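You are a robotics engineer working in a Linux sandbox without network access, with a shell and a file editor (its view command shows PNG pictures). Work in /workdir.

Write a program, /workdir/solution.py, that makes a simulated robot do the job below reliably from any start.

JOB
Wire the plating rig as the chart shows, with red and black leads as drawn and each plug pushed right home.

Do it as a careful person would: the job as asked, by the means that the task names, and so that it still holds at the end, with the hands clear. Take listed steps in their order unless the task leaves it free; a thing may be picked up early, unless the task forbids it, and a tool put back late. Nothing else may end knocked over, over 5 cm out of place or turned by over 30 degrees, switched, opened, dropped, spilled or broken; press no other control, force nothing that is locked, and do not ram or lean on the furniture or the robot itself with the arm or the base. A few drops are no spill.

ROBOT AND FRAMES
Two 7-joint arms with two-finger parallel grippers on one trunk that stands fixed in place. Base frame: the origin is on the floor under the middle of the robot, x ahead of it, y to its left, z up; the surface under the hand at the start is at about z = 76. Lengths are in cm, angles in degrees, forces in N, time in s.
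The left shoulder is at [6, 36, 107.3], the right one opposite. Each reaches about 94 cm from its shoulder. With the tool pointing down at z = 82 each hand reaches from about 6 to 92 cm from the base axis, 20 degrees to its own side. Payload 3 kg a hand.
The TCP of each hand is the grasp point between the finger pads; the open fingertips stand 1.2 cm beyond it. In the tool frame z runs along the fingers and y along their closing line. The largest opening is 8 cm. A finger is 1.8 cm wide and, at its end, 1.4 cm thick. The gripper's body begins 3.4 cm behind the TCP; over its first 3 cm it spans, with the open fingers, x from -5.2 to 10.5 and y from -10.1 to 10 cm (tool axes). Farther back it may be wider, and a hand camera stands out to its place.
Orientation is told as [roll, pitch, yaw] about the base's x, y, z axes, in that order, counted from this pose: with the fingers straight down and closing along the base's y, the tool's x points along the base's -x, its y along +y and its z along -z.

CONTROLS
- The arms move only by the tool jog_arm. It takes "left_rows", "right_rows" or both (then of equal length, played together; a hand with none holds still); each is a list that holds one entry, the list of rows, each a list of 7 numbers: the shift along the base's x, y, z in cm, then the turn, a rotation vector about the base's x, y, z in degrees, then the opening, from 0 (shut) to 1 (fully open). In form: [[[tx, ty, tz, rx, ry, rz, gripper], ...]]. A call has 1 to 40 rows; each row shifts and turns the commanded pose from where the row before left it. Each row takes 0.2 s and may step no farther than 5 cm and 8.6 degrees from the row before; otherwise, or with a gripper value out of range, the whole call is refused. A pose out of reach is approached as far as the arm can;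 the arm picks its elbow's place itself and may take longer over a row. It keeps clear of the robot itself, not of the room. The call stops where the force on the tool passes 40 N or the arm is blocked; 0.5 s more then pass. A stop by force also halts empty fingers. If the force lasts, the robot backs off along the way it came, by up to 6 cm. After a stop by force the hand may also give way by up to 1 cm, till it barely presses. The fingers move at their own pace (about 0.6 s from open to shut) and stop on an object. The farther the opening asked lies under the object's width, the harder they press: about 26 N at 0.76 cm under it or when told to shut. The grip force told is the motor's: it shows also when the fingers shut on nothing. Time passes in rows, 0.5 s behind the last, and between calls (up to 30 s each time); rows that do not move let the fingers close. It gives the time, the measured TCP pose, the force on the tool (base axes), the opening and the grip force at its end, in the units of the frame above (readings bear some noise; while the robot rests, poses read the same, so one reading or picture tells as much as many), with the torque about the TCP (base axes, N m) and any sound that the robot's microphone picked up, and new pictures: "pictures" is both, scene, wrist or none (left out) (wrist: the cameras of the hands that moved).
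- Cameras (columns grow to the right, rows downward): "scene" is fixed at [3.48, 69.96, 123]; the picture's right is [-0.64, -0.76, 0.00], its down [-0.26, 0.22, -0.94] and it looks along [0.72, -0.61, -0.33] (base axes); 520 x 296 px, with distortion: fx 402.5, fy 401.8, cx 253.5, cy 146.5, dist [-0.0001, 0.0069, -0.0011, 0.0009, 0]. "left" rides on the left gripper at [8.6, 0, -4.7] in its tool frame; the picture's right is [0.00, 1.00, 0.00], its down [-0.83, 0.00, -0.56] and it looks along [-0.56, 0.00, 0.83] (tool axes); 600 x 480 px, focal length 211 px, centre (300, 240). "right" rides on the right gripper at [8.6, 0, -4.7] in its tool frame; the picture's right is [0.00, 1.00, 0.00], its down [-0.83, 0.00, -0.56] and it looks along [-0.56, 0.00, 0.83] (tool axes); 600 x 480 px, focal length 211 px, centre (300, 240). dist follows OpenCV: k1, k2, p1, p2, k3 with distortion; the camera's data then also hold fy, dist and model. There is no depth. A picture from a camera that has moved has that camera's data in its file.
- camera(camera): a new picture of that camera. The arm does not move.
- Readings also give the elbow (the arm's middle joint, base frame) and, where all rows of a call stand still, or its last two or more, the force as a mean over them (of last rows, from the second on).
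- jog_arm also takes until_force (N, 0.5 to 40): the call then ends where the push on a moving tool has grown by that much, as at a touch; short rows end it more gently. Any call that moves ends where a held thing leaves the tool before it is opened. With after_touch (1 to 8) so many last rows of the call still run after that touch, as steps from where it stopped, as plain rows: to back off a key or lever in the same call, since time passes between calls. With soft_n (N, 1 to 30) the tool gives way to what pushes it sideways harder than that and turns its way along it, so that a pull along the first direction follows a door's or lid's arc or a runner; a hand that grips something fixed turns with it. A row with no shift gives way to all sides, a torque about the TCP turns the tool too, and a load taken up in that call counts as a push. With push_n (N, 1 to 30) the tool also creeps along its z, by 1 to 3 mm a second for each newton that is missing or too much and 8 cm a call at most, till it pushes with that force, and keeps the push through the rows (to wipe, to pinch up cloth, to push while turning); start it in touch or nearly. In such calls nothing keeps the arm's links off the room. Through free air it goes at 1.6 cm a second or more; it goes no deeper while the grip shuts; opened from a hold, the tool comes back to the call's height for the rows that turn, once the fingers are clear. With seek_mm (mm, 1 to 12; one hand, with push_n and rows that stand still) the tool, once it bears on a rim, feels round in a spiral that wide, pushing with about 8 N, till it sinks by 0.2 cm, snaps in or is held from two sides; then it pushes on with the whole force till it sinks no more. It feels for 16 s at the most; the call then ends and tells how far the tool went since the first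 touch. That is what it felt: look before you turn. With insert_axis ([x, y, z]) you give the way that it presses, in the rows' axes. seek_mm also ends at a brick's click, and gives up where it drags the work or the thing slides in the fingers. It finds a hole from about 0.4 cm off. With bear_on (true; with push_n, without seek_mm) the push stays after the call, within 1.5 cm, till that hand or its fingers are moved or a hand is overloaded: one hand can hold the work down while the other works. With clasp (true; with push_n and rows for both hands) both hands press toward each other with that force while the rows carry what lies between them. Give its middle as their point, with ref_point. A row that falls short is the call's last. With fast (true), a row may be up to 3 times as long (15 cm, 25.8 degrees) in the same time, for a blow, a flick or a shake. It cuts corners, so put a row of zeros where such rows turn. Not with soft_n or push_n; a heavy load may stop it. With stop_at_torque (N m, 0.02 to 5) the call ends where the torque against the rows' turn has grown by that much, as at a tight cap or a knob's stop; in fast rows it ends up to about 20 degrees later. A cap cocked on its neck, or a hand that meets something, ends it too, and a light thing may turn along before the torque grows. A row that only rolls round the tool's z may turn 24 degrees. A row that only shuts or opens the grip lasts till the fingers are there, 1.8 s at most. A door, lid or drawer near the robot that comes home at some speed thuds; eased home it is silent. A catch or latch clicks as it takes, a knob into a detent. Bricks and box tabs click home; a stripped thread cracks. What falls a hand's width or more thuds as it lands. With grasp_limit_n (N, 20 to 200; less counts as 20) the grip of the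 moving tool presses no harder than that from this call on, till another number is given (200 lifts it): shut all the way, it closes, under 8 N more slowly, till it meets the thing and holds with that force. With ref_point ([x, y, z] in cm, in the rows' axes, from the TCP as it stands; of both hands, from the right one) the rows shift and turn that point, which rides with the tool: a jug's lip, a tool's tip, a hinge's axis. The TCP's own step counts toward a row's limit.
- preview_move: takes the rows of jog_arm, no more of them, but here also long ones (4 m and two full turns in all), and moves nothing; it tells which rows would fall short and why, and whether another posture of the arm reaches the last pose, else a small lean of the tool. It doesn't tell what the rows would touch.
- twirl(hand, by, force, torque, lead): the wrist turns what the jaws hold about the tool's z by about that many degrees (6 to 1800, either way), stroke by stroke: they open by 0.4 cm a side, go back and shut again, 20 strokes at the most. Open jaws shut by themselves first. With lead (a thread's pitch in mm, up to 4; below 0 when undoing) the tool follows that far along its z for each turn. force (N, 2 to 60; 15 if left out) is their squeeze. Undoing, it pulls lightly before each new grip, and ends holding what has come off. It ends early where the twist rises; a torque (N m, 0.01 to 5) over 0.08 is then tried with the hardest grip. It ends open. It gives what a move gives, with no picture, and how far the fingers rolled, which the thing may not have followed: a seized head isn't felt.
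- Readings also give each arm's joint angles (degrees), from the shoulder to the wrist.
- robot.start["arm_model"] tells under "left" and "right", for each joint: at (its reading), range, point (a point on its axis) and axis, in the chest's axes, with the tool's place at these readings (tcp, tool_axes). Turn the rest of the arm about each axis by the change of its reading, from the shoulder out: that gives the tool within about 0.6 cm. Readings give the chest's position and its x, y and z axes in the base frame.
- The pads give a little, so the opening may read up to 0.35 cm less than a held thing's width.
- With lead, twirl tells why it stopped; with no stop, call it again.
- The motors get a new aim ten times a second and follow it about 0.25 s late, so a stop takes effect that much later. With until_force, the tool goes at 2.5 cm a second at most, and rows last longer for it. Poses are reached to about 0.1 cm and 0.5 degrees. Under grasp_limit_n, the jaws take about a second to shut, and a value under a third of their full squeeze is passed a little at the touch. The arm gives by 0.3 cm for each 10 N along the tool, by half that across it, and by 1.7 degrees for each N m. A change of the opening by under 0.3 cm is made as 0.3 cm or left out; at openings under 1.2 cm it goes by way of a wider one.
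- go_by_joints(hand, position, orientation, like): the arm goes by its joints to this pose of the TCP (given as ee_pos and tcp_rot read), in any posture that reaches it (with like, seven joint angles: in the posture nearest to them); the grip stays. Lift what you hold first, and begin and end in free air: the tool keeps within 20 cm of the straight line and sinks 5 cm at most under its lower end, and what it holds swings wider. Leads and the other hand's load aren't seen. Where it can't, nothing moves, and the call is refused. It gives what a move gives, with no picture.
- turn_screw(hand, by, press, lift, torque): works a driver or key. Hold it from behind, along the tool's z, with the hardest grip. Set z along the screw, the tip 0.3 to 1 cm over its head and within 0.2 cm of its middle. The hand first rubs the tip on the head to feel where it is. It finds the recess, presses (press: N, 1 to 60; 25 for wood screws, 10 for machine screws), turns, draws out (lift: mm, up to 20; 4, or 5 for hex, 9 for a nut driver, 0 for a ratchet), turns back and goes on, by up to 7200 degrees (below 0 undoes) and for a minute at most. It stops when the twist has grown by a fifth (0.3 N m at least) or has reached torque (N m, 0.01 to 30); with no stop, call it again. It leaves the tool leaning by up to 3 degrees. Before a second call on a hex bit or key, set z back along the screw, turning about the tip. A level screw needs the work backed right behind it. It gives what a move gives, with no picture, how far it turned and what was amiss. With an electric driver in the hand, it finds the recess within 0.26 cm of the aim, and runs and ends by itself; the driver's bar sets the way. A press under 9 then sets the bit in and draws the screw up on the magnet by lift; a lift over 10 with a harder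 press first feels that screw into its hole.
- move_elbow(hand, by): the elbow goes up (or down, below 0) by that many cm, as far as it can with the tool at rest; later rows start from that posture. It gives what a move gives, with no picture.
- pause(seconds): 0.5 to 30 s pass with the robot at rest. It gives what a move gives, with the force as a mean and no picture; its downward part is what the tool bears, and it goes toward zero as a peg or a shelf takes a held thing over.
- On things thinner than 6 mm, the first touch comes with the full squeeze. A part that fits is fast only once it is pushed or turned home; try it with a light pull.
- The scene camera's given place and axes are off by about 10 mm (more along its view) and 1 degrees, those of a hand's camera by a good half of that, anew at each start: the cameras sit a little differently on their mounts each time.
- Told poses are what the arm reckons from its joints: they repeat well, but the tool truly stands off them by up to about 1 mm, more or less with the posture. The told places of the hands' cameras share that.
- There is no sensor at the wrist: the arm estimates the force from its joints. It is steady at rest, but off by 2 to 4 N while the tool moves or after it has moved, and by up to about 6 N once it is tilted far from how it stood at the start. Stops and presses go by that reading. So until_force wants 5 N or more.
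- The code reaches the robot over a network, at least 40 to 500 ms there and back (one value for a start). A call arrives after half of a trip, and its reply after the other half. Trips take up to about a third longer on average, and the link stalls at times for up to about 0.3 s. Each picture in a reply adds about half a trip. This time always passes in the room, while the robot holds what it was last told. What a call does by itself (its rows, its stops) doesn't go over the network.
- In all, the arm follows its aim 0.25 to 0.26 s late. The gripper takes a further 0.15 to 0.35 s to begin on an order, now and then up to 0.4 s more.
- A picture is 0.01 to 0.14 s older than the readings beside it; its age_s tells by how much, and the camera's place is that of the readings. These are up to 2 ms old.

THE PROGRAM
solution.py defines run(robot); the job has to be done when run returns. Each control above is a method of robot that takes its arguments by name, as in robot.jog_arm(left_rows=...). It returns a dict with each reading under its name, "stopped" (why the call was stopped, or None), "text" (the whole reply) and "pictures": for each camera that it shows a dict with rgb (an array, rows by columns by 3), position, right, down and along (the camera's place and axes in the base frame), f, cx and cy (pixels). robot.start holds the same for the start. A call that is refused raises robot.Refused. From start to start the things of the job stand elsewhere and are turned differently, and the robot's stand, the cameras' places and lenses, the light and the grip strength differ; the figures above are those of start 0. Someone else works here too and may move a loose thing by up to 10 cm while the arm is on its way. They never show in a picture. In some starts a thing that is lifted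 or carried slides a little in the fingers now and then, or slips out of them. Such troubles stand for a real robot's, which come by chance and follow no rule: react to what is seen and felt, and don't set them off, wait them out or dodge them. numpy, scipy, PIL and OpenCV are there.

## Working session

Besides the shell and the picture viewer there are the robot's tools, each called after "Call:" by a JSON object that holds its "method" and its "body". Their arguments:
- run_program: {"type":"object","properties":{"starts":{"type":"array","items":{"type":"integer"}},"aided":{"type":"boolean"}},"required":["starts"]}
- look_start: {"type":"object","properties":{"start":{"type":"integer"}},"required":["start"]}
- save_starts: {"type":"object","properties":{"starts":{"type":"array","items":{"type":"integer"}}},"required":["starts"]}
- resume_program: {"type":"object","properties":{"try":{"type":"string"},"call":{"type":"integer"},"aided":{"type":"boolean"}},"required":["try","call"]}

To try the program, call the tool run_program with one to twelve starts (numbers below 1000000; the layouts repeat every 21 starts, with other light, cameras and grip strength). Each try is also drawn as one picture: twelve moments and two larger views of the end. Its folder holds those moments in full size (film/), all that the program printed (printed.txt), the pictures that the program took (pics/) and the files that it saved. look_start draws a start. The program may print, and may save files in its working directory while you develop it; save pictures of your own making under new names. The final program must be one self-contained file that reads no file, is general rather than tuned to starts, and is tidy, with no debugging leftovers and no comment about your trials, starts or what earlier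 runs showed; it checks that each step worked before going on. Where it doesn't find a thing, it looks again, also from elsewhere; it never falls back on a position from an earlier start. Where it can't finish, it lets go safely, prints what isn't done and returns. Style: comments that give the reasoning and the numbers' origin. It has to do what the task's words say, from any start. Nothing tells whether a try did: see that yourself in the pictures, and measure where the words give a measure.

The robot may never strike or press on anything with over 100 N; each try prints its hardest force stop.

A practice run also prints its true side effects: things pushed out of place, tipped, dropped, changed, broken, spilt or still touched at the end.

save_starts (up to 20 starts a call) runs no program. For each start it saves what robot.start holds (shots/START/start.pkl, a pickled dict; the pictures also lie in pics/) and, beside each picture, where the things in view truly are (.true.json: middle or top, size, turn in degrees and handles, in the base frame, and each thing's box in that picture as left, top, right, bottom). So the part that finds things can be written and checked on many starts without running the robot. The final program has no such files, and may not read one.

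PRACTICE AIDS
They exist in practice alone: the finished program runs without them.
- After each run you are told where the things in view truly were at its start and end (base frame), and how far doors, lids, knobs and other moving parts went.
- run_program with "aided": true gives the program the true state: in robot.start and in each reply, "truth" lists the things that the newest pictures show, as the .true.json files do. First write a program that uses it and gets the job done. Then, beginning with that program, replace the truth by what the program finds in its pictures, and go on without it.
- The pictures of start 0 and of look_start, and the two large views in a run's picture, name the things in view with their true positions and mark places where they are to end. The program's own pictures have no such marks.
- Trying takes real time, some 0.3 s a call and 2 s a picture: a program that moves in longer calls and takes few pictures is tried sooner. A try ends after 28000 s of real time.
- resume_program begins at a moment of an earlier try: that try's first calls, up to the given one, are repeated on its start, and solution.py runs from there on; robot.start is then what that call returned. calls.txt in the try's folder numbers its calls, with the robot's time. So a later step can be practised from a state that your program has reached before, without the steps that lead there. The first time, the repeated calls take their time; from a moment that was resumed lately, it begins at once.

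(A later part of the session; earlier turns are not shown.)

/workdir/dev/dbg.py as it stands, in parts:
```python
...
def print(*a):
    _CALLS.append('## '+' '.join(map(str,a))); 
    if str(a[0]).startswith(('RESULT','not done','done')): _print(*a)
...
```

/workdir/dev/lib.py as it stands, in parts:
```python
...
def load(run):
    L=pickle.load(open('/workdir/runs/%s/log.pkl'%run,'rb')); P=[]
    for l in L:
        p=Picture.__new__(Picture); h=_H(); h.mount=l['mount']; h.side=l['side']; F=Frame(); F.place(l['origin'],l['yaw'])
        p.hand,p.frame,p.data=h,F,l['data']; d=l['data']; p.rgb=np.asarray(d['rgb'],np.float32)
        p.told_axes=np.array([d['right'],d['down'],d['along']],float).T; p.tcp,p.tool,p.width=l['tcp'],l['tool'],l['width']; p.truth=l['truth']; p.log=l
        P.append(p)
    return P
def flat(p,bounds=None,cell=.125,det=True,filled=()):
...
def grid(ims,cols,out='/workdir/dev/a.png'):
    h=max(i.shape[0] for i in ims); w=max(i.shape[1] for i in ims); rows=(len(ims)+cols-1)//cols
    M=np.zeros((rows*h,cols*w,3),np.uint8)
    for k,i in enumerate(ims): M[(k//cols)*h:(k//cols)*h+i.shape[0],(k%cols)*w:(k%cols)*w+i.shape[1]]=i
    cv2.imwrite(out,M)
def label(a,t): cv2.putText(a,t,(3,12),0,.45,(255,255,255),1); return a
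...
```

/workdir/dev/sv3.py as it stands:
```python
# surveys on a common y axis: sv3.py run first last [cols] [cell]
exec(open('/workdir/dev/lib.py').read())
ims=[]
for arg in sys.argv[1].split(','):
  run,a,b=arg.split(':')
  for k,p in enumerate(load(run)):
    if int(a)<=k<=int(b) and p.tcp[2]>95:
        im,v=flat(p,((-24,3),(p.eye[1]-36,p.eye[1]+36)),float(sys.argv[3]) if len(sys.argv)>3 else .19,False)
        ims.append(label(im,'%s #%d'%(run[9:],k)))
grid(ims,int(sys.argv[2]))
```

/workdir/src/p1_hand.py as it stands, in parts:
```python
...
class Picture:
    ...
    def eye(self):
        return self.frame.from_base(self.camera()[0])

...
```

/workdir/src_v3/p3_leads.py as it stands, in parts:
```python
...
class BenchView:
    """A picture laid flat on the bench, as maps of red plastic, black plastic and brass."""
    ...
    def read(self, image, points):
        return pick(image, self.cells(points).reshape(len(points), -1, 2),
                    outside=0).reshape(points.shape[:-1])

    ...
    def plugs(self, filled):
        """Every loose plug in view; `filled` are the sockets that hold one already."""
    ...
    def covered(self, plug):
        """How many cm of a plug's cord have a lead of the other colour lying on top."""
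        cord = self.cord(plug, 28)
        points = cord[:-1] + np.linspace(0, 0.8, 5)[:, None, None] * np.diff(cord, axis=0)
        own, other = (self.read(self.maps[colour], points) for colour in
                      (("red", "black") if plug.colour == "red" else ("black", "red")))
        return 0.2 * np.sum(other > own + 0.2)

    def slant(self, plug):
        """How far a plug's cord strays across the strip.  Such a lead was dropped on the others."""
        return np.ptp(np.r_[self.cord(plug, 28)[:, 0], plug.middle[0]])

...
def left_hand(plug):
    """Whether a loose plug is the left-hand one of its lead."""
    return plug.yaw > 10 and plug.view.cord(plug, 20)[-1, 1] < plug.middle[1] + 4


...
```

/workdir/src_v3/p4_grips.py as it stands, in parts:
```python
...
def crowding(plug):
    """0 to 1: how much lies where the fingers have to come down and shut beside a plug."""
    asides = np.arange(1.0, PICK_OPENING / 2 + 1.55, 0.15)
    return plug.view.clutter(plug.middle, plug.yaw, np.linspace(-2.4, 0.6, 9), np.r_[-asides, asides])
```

```bash
cd /workdir && grep -n '^##\|thud\|^look' runs/028_start220/trace.txt | cut -c1-210 | sed -n 9,105p | grep -v 'gap\|is home'; grep -B8 -A2 thud runs/028_start220/trace.txt | cut -c1-200
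```

```text
30:look left #8
32:look left #9
33:## plugs: r(-11.0,20.7) 88 s1.57 c1.00 L, r(-16.2,12.2) 138 s1.47 c1.00 L, b(-4.8,23.6) 94 s1.47 c0.00 L, r(-16.0,6.4) 106 s1.41 c1.00 L, b(-12.6,29.2) 90 s1.50 c0.00 L, b(-16.6,-10.4) -104 s1.19 c0.00, b(-2
34:## taking r(-16.2,12.2) 138 s1.47 c1.00 left lean 0 back 1 skew 0
36:look left #10
42:## towing to [ -3.6  75.2   2.4 -90.  -20. ]
53:look left #11
54:## taking r(-6.2,35.9) -98 s1.58 c0.00 left lean 0 back 0 skew 0
56:look left #12
68:look left #13
70:look left #14
71:## plugs: r(-11.0,20.7) 88 s1.58 c1.00 L, r(-3.8,34.6) -90 s1.54 c0.03, b(-4.8,23.6) 94 s1.47 c0.00 L, r(-16.1,6.4) 106 s1.40 c1.00 L, b(-12.5,29.3) 90 s1.52 c0.00 L, r(-4.2,74.9) 82 s1.43 c0.00 L, b(-16.6,-
72:## taking r(-16.1,6.4) 106 s1.40 c1.00 left lean 0 back 1 skew 0
74:look left #15
80:## towing to [ -7.4  78.7   2.4 -90.  -20. ]
92:look left #16
94:look left #17
96:look left #18
97:## plugs: r(-11.1,20.6) 92 s1.59 c0.54 L, r(-7.8,38.9) -92 s1.51 c0.00, r(-3.8,34.5) -90 s1.58 c0.08, b(-4.8,23.6) 94 s1.48 c0.00 L, b(-13.4,17.3) 146 s1.33 c1.00 L, b(-9.8,-13.1) -136 s1.41 c0.99, r(-4.2,74
98:## taking b(-13.4,17.3) 146 s1.33 c1.00 left lean 0 back 1 skew 0
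100:look left #19
108:look left #20
116:look left #21
123:## trouble: there is no room for the fingers beside the black plug at (-12.4, 17.3)
127:look left #22
129:look left #23
130:## plugs: r(-10.6,21.3) 88 s1.54 c0.00 L, b(-4.8,23.6) 96 s1.35 c0.00 L, r(-7.8,39.0) -92 s1.52 c0.00, r(-3.7,34.8) -88 s1.53 c0.18, b(-13.1,17.9) 148 s1.29 c1.00 L, r(-4.2,74.8) 84 s1.48 c0.10 L, r(-7.6,79
131:## taking b(-13.1,17.9) 148 s1.29 c1.00 left lean 0 back 1 skew 0
133:look left #24
141:look left #25
149:look left #26
156:## trouble: there is no room for the fingers beside the black plug at (-13.0, 18.5)
160:look left #27
162:look left #28
163:## plugs: r(-7.8,39.0) -90 s1.58 c0.01, r(-3.8,34.6) -90 s1.55 c0.23, r(-9.8,21.8) 84 s1.57 c0.03 L, b(-12.7,18.4) 140 s1.46 c1.00 L, b(-4.8,23.4) 96 s1.36 c0.00 L, b(-9.8,-13.1) -136 s1.43 c0.66, r(-14.3,-
164:## raking the r(-9.8,21.8) 84 s1.57 c0.03
171:look left #29
173:look left #30
174:## plugs: r(-3.8,34.6) -90 s1.57 c0.15, r(-7.9,38.9) -92 s1.48 c0.01, r(-12.6,22.1) 90 s1.58 c0.97 L, b(-14.9,18.8) 132 s1.42 c1.00 L, b(-4.8,23.4) 94 s1.48 c0.00 L, r(-16.4,-18.0) -102 s1.53 c0.00, b(-9.8,
175:## taking r(-12.6,22.1) 90 s1.58 c0.97 left lean 0 back 1 skew 0
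177:look left #31
183:## towing to [-11.2  82.2   1.7 -90.    0. ]
184:left n14 {} -> [-12.97, 1.46, 34.48, -89.77, -0.2] w1.16 F[0.1, -0.2, 0.4] t313.8  ['thud, thud'] J[7, 25, 26, 82, -11, 76, -56]
194:look left #32
196:look left #33
198:look left #34
199:## plugs: r(-7.9,39.0) -92 s1.59 c0.34, r(-11.0,42.6) -88 s1.58 c0.00, r(-3.8,34.5) -90 s1.53 c0.22, b(-4.8,23.4) 94 s1.40 c0.00 L, b(-2.4,-16.3) -86 s1.14 c0.00, r(-4.3,74.8) 84 s1.39 c0.00 L
201:look left #35
202:## plugs: r(-7.9,39.0) -92 s1.59 c0.34, r(-11.0,42.6) -88 s1.58 c0.00, r(-3.8,34.5) -90 s1.53 c0.22, b(-2.4,-16.5) -82 s1.17 c0.61, b(-4.8,23.4) 94 s1.40 c0.00 L, r(-4.3,74.8) 84 s1.39 c0.00 L
203:## raking the b(-2.4,-16.5) -82 s1.17 c0.61
210:look left #36
212:look left #37
213:## plugs: r(-7.8,39.0) -90 s1.59 c0.25, r(-11.1,42.5) -90 s1.58 c0.00, r(-3.8,34.6) -90 s1.55 c0.29, b(-12.9,22.1) 110 s1.42 c0.00 L, b(-14.2,-16.3) -108 s1.21 c0.00, r(-4.4,74.8) 84 s1.40 c0.09 L
215:look left #38
216:## plugs: r(-7.8,39.0) -90 s1.59 c0.25, r(-11.1,42.5) -90 s1.58 c0.00, r(-3.8,34.6) -90 s1.55 c0.29, b(-14.2,-16.2) -106 s1.33 c0.00, b(-12.9,22.1) 110 s1.42 c0.00 L, r(-4.4,74.8) 84 s1.40 c0.09 L
217:## taking b(-14.2,-16.2) -106 s1.33 c0.00 left lean 22 back 0 skew 0
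219:look left #39
225:## handing over at [-11.5 -17.1   1.6 -75.   22. ]
232:look left #40
233:## taking b(-11.2,-18.3) -74 s1.45 c0.00 right lean 22 back 0 skew 0
236:look right #41
242:## inserting in 9
248:## pushing 9 from 0.25
254:look right #42
258:look right #43
259:## far end of 9: b(-12.9,7.6) 82 s1.44 c0.00
260:## taking b(-12.9,7.6) 82 s1.44 c0.00 right lean 22 back 0 skew 0
262:look right #44
268:## inserting in 7
274:## pushing 7 from 0.72
280:look right #45
285:look left #46
287:look left #47
288:## plugs: r(-11.1,42.6) -90 s1.58 c0.00, r(-7.9,39.0) -90 s1.57 c0.40, r(-3.8,34.5) -90 s1.54 c0.00, r(-4.4,74.8) 84 s1.45 c0.17 L, r(-7.8,79.2) 92 s1.42 c0.06 L
289:## taking r(-11.1,42.6) -90 s1.58 c0.00 left lean 22 back 0 skew 0
291:look left #48
297:## handing over at [-11.5  -4.5   1.6 -75.   22. ]
304:look left #49
305:## taking r(-11.2,-5.8) -76 s1.57 c0.00 right lean 22 back 0 skew 0
308:look right #50
314:## inserting in 8
320:## pushing 8 from 0.30
326:look right #51
330:look right #52
331:## far end of 8: r(-12.2,11.8) 78 s1.52 c0.00
332:## taking r(-12.2,11.8) 78 s1.52 c0.00 right lean 22 back 0 skew 0
334:look right #53
340:## inserting in 5
346:## pushing 5 from 0.60
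352:look right #54
left n12 {} -> [-12.59, 21.85, 12.63, -90.27, 0.2] w2.60 F[-0.1, -1.0, 2.0] t301.2   J[-8, 26, 19, 113, -12, 43, -72]
look left #31
left n1 {} -> [-12.5, 21.15, 8.87, -91.97, -0.1] w2.60 F[-0.7, -0.1, 1.4] t302.9   J[-6, 31, 18, 112, -15, 39, -71]
left n3 {} -> [-12.59, 21.21, 3.21, -91.97, -0.1] w2.60 F[-0.1, -0.1, 2.1] t304.3   J[-5, 37, 16, 111, -17, 34, -69]
left n6 {'until_force': 6} -> [-12.63, 21.15, 1.67, -91.87, -0.1] w2.60 F[-0.7, 0.2, 0.6] t306.4   J[-4, 39, 15, 111, -18, 32, -69]
left n3 {} -> [-12.63, 21.15, 1.68, -91.87, -0.1] w1.16 F[-0.4, 0.3, 0.7] t308.2   J[-4, 39, 15, 111, -18, 32, -69]
left n4 {} -> [-12.63, 21.18, 8.8, -91.87, 0.2] w1.16 F[-1.1, 1.0, -0.1] t309.9   J[-7, 31, 18, 113, -15, 38, -71]
## towing to [-11.2  82.2   1.7 -90.    0. ]
left n14 {} -> [-12.97, 1.46, 34.48, -89.77, -0.2] w1.16 F[0.1, -0.2, 0.4] t313.8  ['thud, thud'] J[7, 25, 26, 82, -11, 76, -56]
left n9 {} -> [-11.17, 9.53, 34.52, -90.27, -0.2] w1.15 F[-1.2, -2.2, 1.1] t316.4   J[1, 21, 24, 88, -9, 74, -64]
pause
```

```bash
cd /workdir && python3 dev/sv3.py 028_start220:9:9,028_start220:14:14,028_start220:18:18,028_start220:23:23,028_start220:28:28,028_start220:30:30 2 0.125
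```

```text
(no output)
```

View /workdir/dev/a.png

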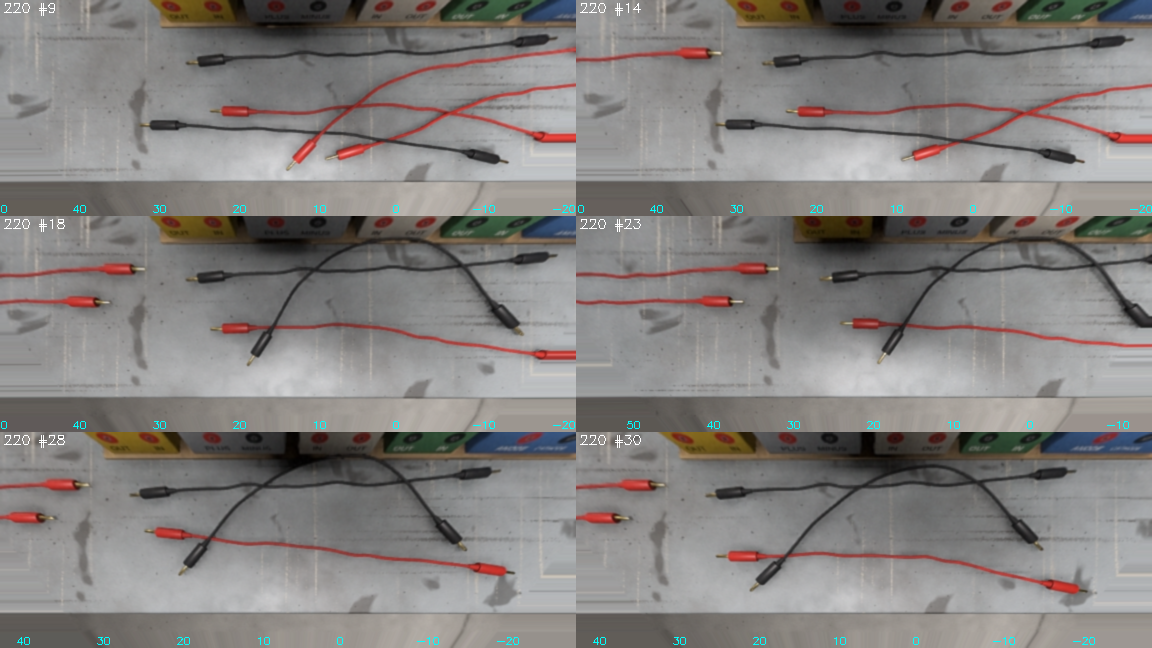

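```bash
cd /workdir && cat > dev/cov.py <<'E'
exec(open('/workdir/dev/lib.py').read())
ims=[]
for run,k,c in (('028_start220',14,(-14.5,2)),('028_start220',15,(-14.5,2)),('028_start220',14,(-11.5,-6.5)),('028_start220',30,(-12.5,16)),('028_start220',31,(-12.5,16)),('028_start220',30,(-4,8.5))):
    P=load(run); p=P[k]; a,v=flat(p,[(x-5,x+5) for x in c],.03,False); ims.append(label(a,'#%d'%k))
grid(ims,3)
for k in (9,14,18,28,30):
    p=P[k]; v=BenchView(p,((-21,9),(p.eye[1]-40,p.eye[1]+40)),.125)
    print(k,[(str(q),round(v.covered(q),1),round(v.slant(q),1),round(crowding(q),1)) for q in v.plugs(()) if left_hand(q)])
E
python3 dev/cov.py
```

```text
9 [('red plug at (-11.0, 20.7)', np.float64(0.0), np.float64(1.6), np.float32(1.0)), ('black plug at (-12.8, 29.3)', np.float64(0.8), np.float64(2.3), np.float32(0.0)), ('black plug at (-4.8, 23.5)', np.float64(0.0), np.float64(1.5), np.float32(0.0)), ('red plug at (-16.3, 12.2)', np.float64(0.0), np.float64(12.3), np.float32(1.0)), ('red plug at (-16.1, 6.5)', np.float64(0.2), np.float64(8.6), np.float32(1.0))]
14 [('red plug at (-11.1, 20.7)', np.float64(0.0), np.float64(1.6), np.float32(1.0)), ('black plug at (-12.6, 29.3)', np.float64(0.0), np.float64(2.5), np.float32(0.0)), ('black plug at (-4.9, 23.6)', np.float64(0.0), np.float64(1.6), np.float32(0.0)), ('red plug at (-16.2, 6.5)', np.float64(0.2), np.float64(8.5), np.float32(1.0))]
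18 [('red plug at (-11.2, 20.7)', np.float64(0.4), np.float64(2.7), np.float32(0.4)), ('black plug at (-4.9, 23.5)', np.float64(0.0), np.float64(1.6), np.float32(0.0)), ('black plug at (-13.4, 17.3)', np.float64(0.4), np.float64(10.4), np.float32(1.0))]
28 [('red plug at (-9.8, 21.9)', np.float64(0.0), np.float64(3.2), np.float32(0.0)), ('black plug at (-12.7, 18.4)', np.float64(0.6), np.float64(9.6), np.float32(1.0)), ('black plug at (-4.8, 23.5)', np.float64(0.0), np.float64(1.6), np.float32(0.0))]
30 [('red plug at (-12.6, 22.2)', np.float64(0.0), np.float64(2.0), np.float32(0.9)), ('black plug at (-4.9, 23.5)', np.float64(0.0), np.float64(1.7), np.float32(0.0)), ('black plug at (-14.9, 18.8)', np.float64(0.6), np.float64(13.6), np.float32(1.0))]
```

View /workdir/dev/a.png

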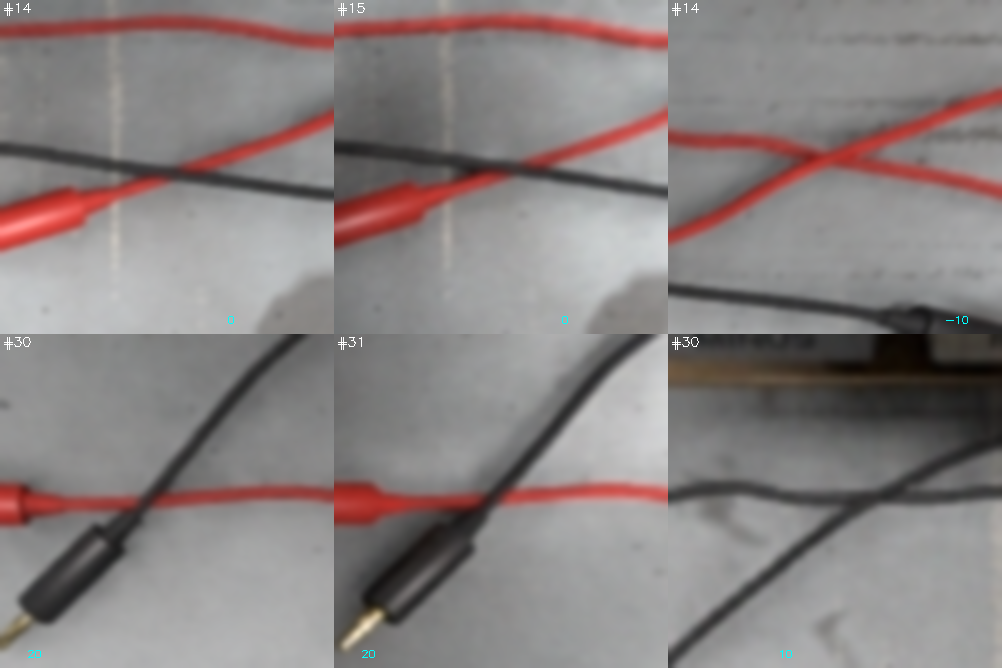

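```bash
cd /workdir; wc -l src/*.py; cat src/p0_head.py src/p1_hand.py
```

```text
   94 src/p0_head.py
  207 src/p1_hand.py
  138 src/p2_rig.py
  245 src/p3_leads.py
   82 src/p4_grips.py
  604 src/p5_job.py
 1370 total
"""Wire the plating rig with five banana leads, as its chart shows.

Plan
  1. Find the rig, and use its ten sockets as a target to calibrate both hand cameras.  From
     then on, follow the rig by its lettering: it stands loose and slides under a firm push.
  2. Clear the strip in front of the rig, where the leads lie side by side or across each other:
     all but one are towed into lanes on the free bench to the left.  The hand is 20 cm wide,
     so leads close to the rig are first raked away from it.
  3. Make the connections from right to left, fetching one lead at a time.  In this order no
     finished loop of cord comes to lie on a plug that is still to be picked up.
  4. Listen for each plug's snap and look at it after letting go; at the end look at all ten again.

Every step begins with a new look at the bench, so a lead that was moved or has slipped out of
the fingers is simply taken from where it now lies.

Lengths are in cm, angles in degrees, forces in N.  Unless told otherwise, places are in the
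rig's frame: origin on the bench under the middle of the instruments' fronts, x into the
sockets, y to the left, z up.  A hand's pose is (x, y, z, yaw, lean): the fingers point down,
lean forward by `lean`, and `yaw` is the way in which a plug held between them points.
"""
import cv2
import numpy as np
from scipy.optimize import least_squares
from scipy.spatial.transform import Rotation

# The rig.  Its sizes were triangulated from hand-camera pictures.
SOCKET_NAMES = ["SWITCH BOX OUT", "SWITCH BOX IN", "POWER SUPPLY PLUS", "POWER SUPPLY MINUS",
                "AMMETER IN", "AMMETER OUT", "RHEOSTAT OUT", "RHEOSTAT IN",
                "TANK ANODE", "TANK CATHODE"]
SOCKET_COLOURS = ["red", "red", "red", "black", "red", "red", "black", "black", "red", "black"]
SOCKET_Z = 3.72
SOCKETS = np.array([[0, y, SOCKET_Z] for y in
                    (26.7, 22.1, 15.2, 10.6, 3.4, -1.2, -6.8, -11.4, -19.57, -24.17)])
RING_RADIUS = 0.9
RIG_HALF_LENGTH = 30.0
BENCH_EDGE = -20.0
# What the hand must keep off, as (x from, y from, y to, top): the board, the five instruments,
# the toggle switch, the rheostat's knob, the tank's rods, and the chart and clutter behind.
OBSTACLES = [(-0.4, -30.0, 30.0, 0.7),
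             (0.0, 20.2, 28.5, 6.8), (0.0, 7.2, 18.6, 8.8), (0.0, -3.2, 5.5, 9.8),
             (0.0, -13.1, -4.9, 6.8), (0.0, -28.6, -14.7, 6.8),
             (2.0, 22.0, 27.0, 9.5), (1.8, -11.5, -6.5, 9.0), (0.9, -28.6, -14.7, 10.2),
             (9.5, -200.0, 200.0, 30.0)]

# A plug, along its axis from its middle: strain relief, body, brass pin.
PLUG_TAIL, BODY_REAR, BODY_FRONT, PIN_TIP = -2.9, -1.9, 1.3, 2.9
PIN_LENGTH = PIN_TIP - BODY_FRONT
PLUG_RADIUS, CORD_RADIUS, CORD_LENGTH = 0.65, 0.22, 35.0

FULL_OPENING = 8.0
TOOL_DOWN = np.diag([-1.0, 1.0, -1.0])     # the tool's axes at zero roll, pitch and yaw


class Trouble(Exception):
    """A step did not work; the caller may look again and retry."""


def turn_z(angle):
    return Rotation.from_euler("z", angle, degrees=True).as_matrix()


def tool_axes(yaw, lean):
    return Rotation.from_euler("yz", [-lean, yaw], degrees=True).as_matrix() @ TOOL_DOWN


def heading(yaw):
    """Level unit vector(s) for yaw angle(s)."""
    yaw = np.radians(yaw)
    return np.stack([np.cos(yaw), np.sin(yaw), np.zeros_like(yaw)], -1)


def wrap(angle):
    return (angle + 180.0) % 360.0 - 180.0


def unit(v):
    return v / np.linalg.norm(v, axis=-1, keepdims=True)


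class Frame:
    """Where the rig stands in the robot's base frame."""

    def __init__(self):
        self.place(np.zeros(3), 0.0)

    def place(self, origin, yaw):
        self.origin, self.yaw, self.axes = np.array(origin, float), float(yaw), turn_z(yaw)

    def to_base(self, points):
        return points @ self.axes.T + self.origin

    def from_base(self, points):
        return (points - self.origin) @ self.axes


# --------------------------------------------------------------------------------------------
# Hands and their pictures

class Hand:
    """One arm with its gripper and camera, moved in the rig's frame."""

    # From the arm model: shoulder to wrist with the arm stretched, the wrist's offset from the
    # last joint's axis, and how far the TCP lies along that axis.
    STRETCH, WRIST_OFFSET, TOOL_LENGTH = 71.9, 8.8, 20.7

    def __init__(self, robot, side, frame):
        self.robot, self.side, self.frame = robot, side, frame
        self.sign = 1 if side == "left" else -1
        model = robot.start["arm_model"][side]
        self.shoulder = (np.array(robot.start["chest position"])
                         + np.array(model["point"][0]) @ np.array(robot.start["chest axes"]))
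        self.roll_range = model["range"][6]
        self.reading = robot.start
        self.opening = self.width
        # The camera's true seat: shift (cm) and turn (rad) in its own axes, focal length ratio.
        self.mount = np.zeros(7)
        self.height_error = 0.0     # what the arm reckons too high, as felt on the bench
        self.snapped = False        # whether a plug was heard to snap home

    @property
    def width(self):
        return self.reading[self.side + "_grip_width"]

    @property
    def pose(self):
        _, pitch, yaw = self.reading[self.side + "_tcp_rot"]
        place = self.frame.from_base(np.array(self.reading[self.side + "_ee_pos"]))
        return np.array([*place[:2], place[2] - self.height_error, wrap(yaw - self.frame.yaw), -pitch])

    @property
    def axes(self):
        """The tool's measured axes (columns), with what little roll it has."""
        turn = Rotation.from_euler("xyz", self.reading[self.side + "_tcp_rot"], degrees=True)
        return self.frame.axes.T @ turn.as_matrix() @ TOOL_DOWN

    @property
    def twisted(self):
        """The arm picks its elbow's place itself.  Over many moves the elbow creeps outward and
        down, as the upper arm's roll tells, until a shoulder joint meets its stop."""
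        return abs(self.reading[self.side + "_joint angles"][2]) > 45

    def untwist(self):
        """Go back to the posture that the arm had at first; the hand may swing by 20 cm."""
        try:
            self.reading = self.robot.go_by_joints(
                hand=self.side, position=self.reading[self.side + "_ee_pos"],
                orientation=self.reading[self.side + "_tcp_rot"],
                like=self.robot.start[self.side + "_joint angles"])
        except self.robot.Refused:
            self.reading = self.robot.move_elbow(hand=self.side, by=30)

    def reach_margin(self, pose):
        """Spare reach at a pose in cm; 10 degrees to the wrist's stop count as 1 cm."""
        axes = self.frame.axes @ tool_axes(*pose[3:])
        hub = self.frame.to_base(np.array(pose[:3])) - self.TOOL_LENGTH * axes[:, 2]
        back = self.shoulder - hub
        across = unit(back - (back @ axes[:, 2]) * axes[:, 2])
        stretch = np.linalg.norm(back - self.WRIST_OFFSET * across)
        roll = self.sign * np.degrees(np.arctan2(across @ axes[:, 1], across @ axes[:, 0]))
        return min(self.STRETCH - stretch, (self.roll_range[1] - roll) / 10,
                   (roll - self.roll_range[0]) / 10)

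    def move(self, *poses, opening=None, step=4.5, turn=8.0, touch=None):
        """Go through the poses in straight lines, `step` cm or `turn` degrees a row.

        With `touch` (N) the move ends where it meets that force, and True is returned then.
        Any other stop raises Trouble.
        """
        if opening is not None:
            self.opening = opening
        last, axes, rows = self.pose, self.axes, []
        for goal in np.array(poses, float):
            way = goal - last
            count = max(np.linalg.norm(way[:3]) / step, np.linalg.norm(way[3:]) / turn, 1)
            count = int(np.ceil(count))
            for i in range(1, count + 1):
                next_axes = tool_axes(*(last + way * i / count)[3:])
                spin = Rotation.from_matrix(next_axes @ axes.T).as_rotvec(degrees=True)
                rows.append([*(self.frame.axes @ way[:3] / count), *(self.frame.axes @ spin)])
                axes = next_axes
            last = goal
        for first in range(0, len(rows), 40):
            stopped = self._jog(rows[first:first + 40], **({"until_force": touch} if touch else {}))
            if stopped and touch:
                return True
            if stopped:
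                raise Trouble(f"the {self.side} hand {stopped}")
        if np.linalg.norm(self.pose[:3] - last[:3]) > 1.0:
            raise Trouble(f"the {self.side} hand fell short of its goal")
        return False

    def shift(self, x=0.0, y=0.0, z=0.0, **options):
        return self.move(self.pose + [x, y, z, 0, 0], **options)

    def grip(self, opening):
        """Set the fingers and give them time; returns the width that they stop at."""
        self.opening = opening
        self._jog([[0.0] * 6] * 3)
        return self.width

    def seek(self, radius_mm, force):
        """Feel round for a hole while pushing along the rig's x."""
        self._jog([[0.0] * 6] * 3, seek_mm=radius_mm, push_n=force,
                  insert_axis=[*map(float, self.frame.axes[:, 0])])

    def thrust(self, x):
        """Aim briskly at a place farther along the rig's x, then ease off.

        The arm is a spring of about 33 N/cm, so the aim limits both the force and how far the
        rig can be shoved.  Aiming 1 mm up keeps the leaning hand from bearing down on the pin.
        """
        stopped = self._jog([[*(self.frame.axes @ [x - self.pose[0], 0, 0.1]), 0, 0, 0], [0.0] * 6])
        if not stopped:
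            self._jog([[*(self.frame.axes @ [min(self.pose[0] - x + 0.1, 0), 0, -0.1]), 0, 0, 0]])

    def _jog(self, rows, **options):
        opening = float(np.clip(self.opening / FULL_OPENING, 0, 1))
        options[self.side + "_rows"] = [[[*map(float, row), opening] for row in rows]]
        try:
            self.reading = self.robot.jog_arm(pictures="none", **options)
        except self.robot.Refused as refusal:
            raise Trouble(f"a move was refused: {refusal}")
        self.snapped |= "snap" in str(self.reading.get("heard"))
        return self.reading["stopped"]

    def look(self):
        return Picture(self, self.robot.camera(camera=self.side)["pictures"][self.side])


class Picture:
    """A hand camera's picture, which can be sampled at places in the rig's frame."""

    def __init__(self, hand, data):
        self.hand, self.frame, self.data = hand, hand.frame, data
        self.rgb = np.asarray(data["rgb"], np.float32)
        self.told_axes = np.array([data["right"], data["down"], data["along"]], float).T
        self.tcp = self.frame.to_base(hand.pose[:3])
        self.tool, self.width = self.frame.axes @ hand.axes, hand.width

    def camera(self):
        """The camera's place and axes in the base frame, corrected for its true seat."""
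        mount = self.hand.mount
        return (np.array(self.data["position"]) + self.told_axes @ mount[:3],
                self.told_axes @ Rotation.from_rotvec(mount[3:6]).as_matrix())

    @property
    def eye(self):
        return self.frame.from_base(self.camera()[0])

    def project_base(self, points):
        place, axes = self.camera()
        seen = (points - place) @ axes
        scale = self.data["f"] * (1 + self.hand.mount[6]) / np.maximum(seen[..., 2:], 1e-3)
        return seen[..., :2] * scale + [self.data["cx"], self.data["cy"]]

    def project(self, points):
        return self.project_base(self.frame.to_base(points))

    def unhidden(self):
        """1 where the picture shows the room, 0 where it shows the hand itself."""
        mask = np.ones(self.rgb.shape[:2], np.float32)
        half = self.width / 2
        # Each finger's outline with 2 mm to spare, and the underside of the hand's body.
        parts = [[(x, side * (half + y), z) for x in (-1.2, 1.2)
                  for y, z in ((-0.2, 1.4), (1.7, 1.4), (-0.2, -3.6), (3.0, -3.6))]
                 for side in (-1, 1)]
        parts.append([(x, y, z) for x in (2.6,) for y in (-12, 12) for z in (-3.2, -7.0)])
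        for corners in parts:
            pixels = self.project_base(np.array(corners) @ self.tool.T + self.tcp)
            cv2.fillConvexPoly(mask, cv2.convexHull(np.int32(np.round(pixels))), 0)
        return mask

    def sample(self, points):
        """Colours at a 2-D array of places, and whether each of them is in view."""
        pixels = self.project(points)
        return pick(self.rgb, pixels), pick(self.unhidden(), pixels, outside=0) > 0.99


def pick(image, pixels, outside=None):
    """Interpolate an image at a 2-D array of (column, row) places."""
    pixels = np.clip(pixels, -1e4, 1e4).astype(np.float32)
    border = cv2.BORDER_REPLICATE if outside is None else cv2.BORDER_CONSTANT
    return cv2.remap(image, pixels, None, cv2.INTER_LINEAR, borderMode=border,
                     borderValue=outside or 0)


def redness(rgb):
    """About 0.6 on the red plastic in any light, and 0 or less on grey, yellow, green or blue."""
    return (rgb[..., 0] - rgb[..., 1:].max(-1)) / (rgb.max(-1) + 12)


def peak(scores, within=True):
    """Where a 2-D array is largest, to a fraction of a cell; None if that is no true summit."""
    row, column = np.unravel_index(np.where(within, scores, -np.inf).argmax(), scores.shape)
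    if not (0 < row < scores.shape[0] - 1 and 0 < column < scores.shape[1] - 1):
        return None
    lines = scores[row - 1:row + 2, column], scores[row, column - 1:column + 2]
    if np.max(lines) > scores[row, column]:
        return None
    return np.array([row, column]) + [(a - c) / (2 * (a - 2 * b + c) - 1e-9) for a, b, c in lines]
```

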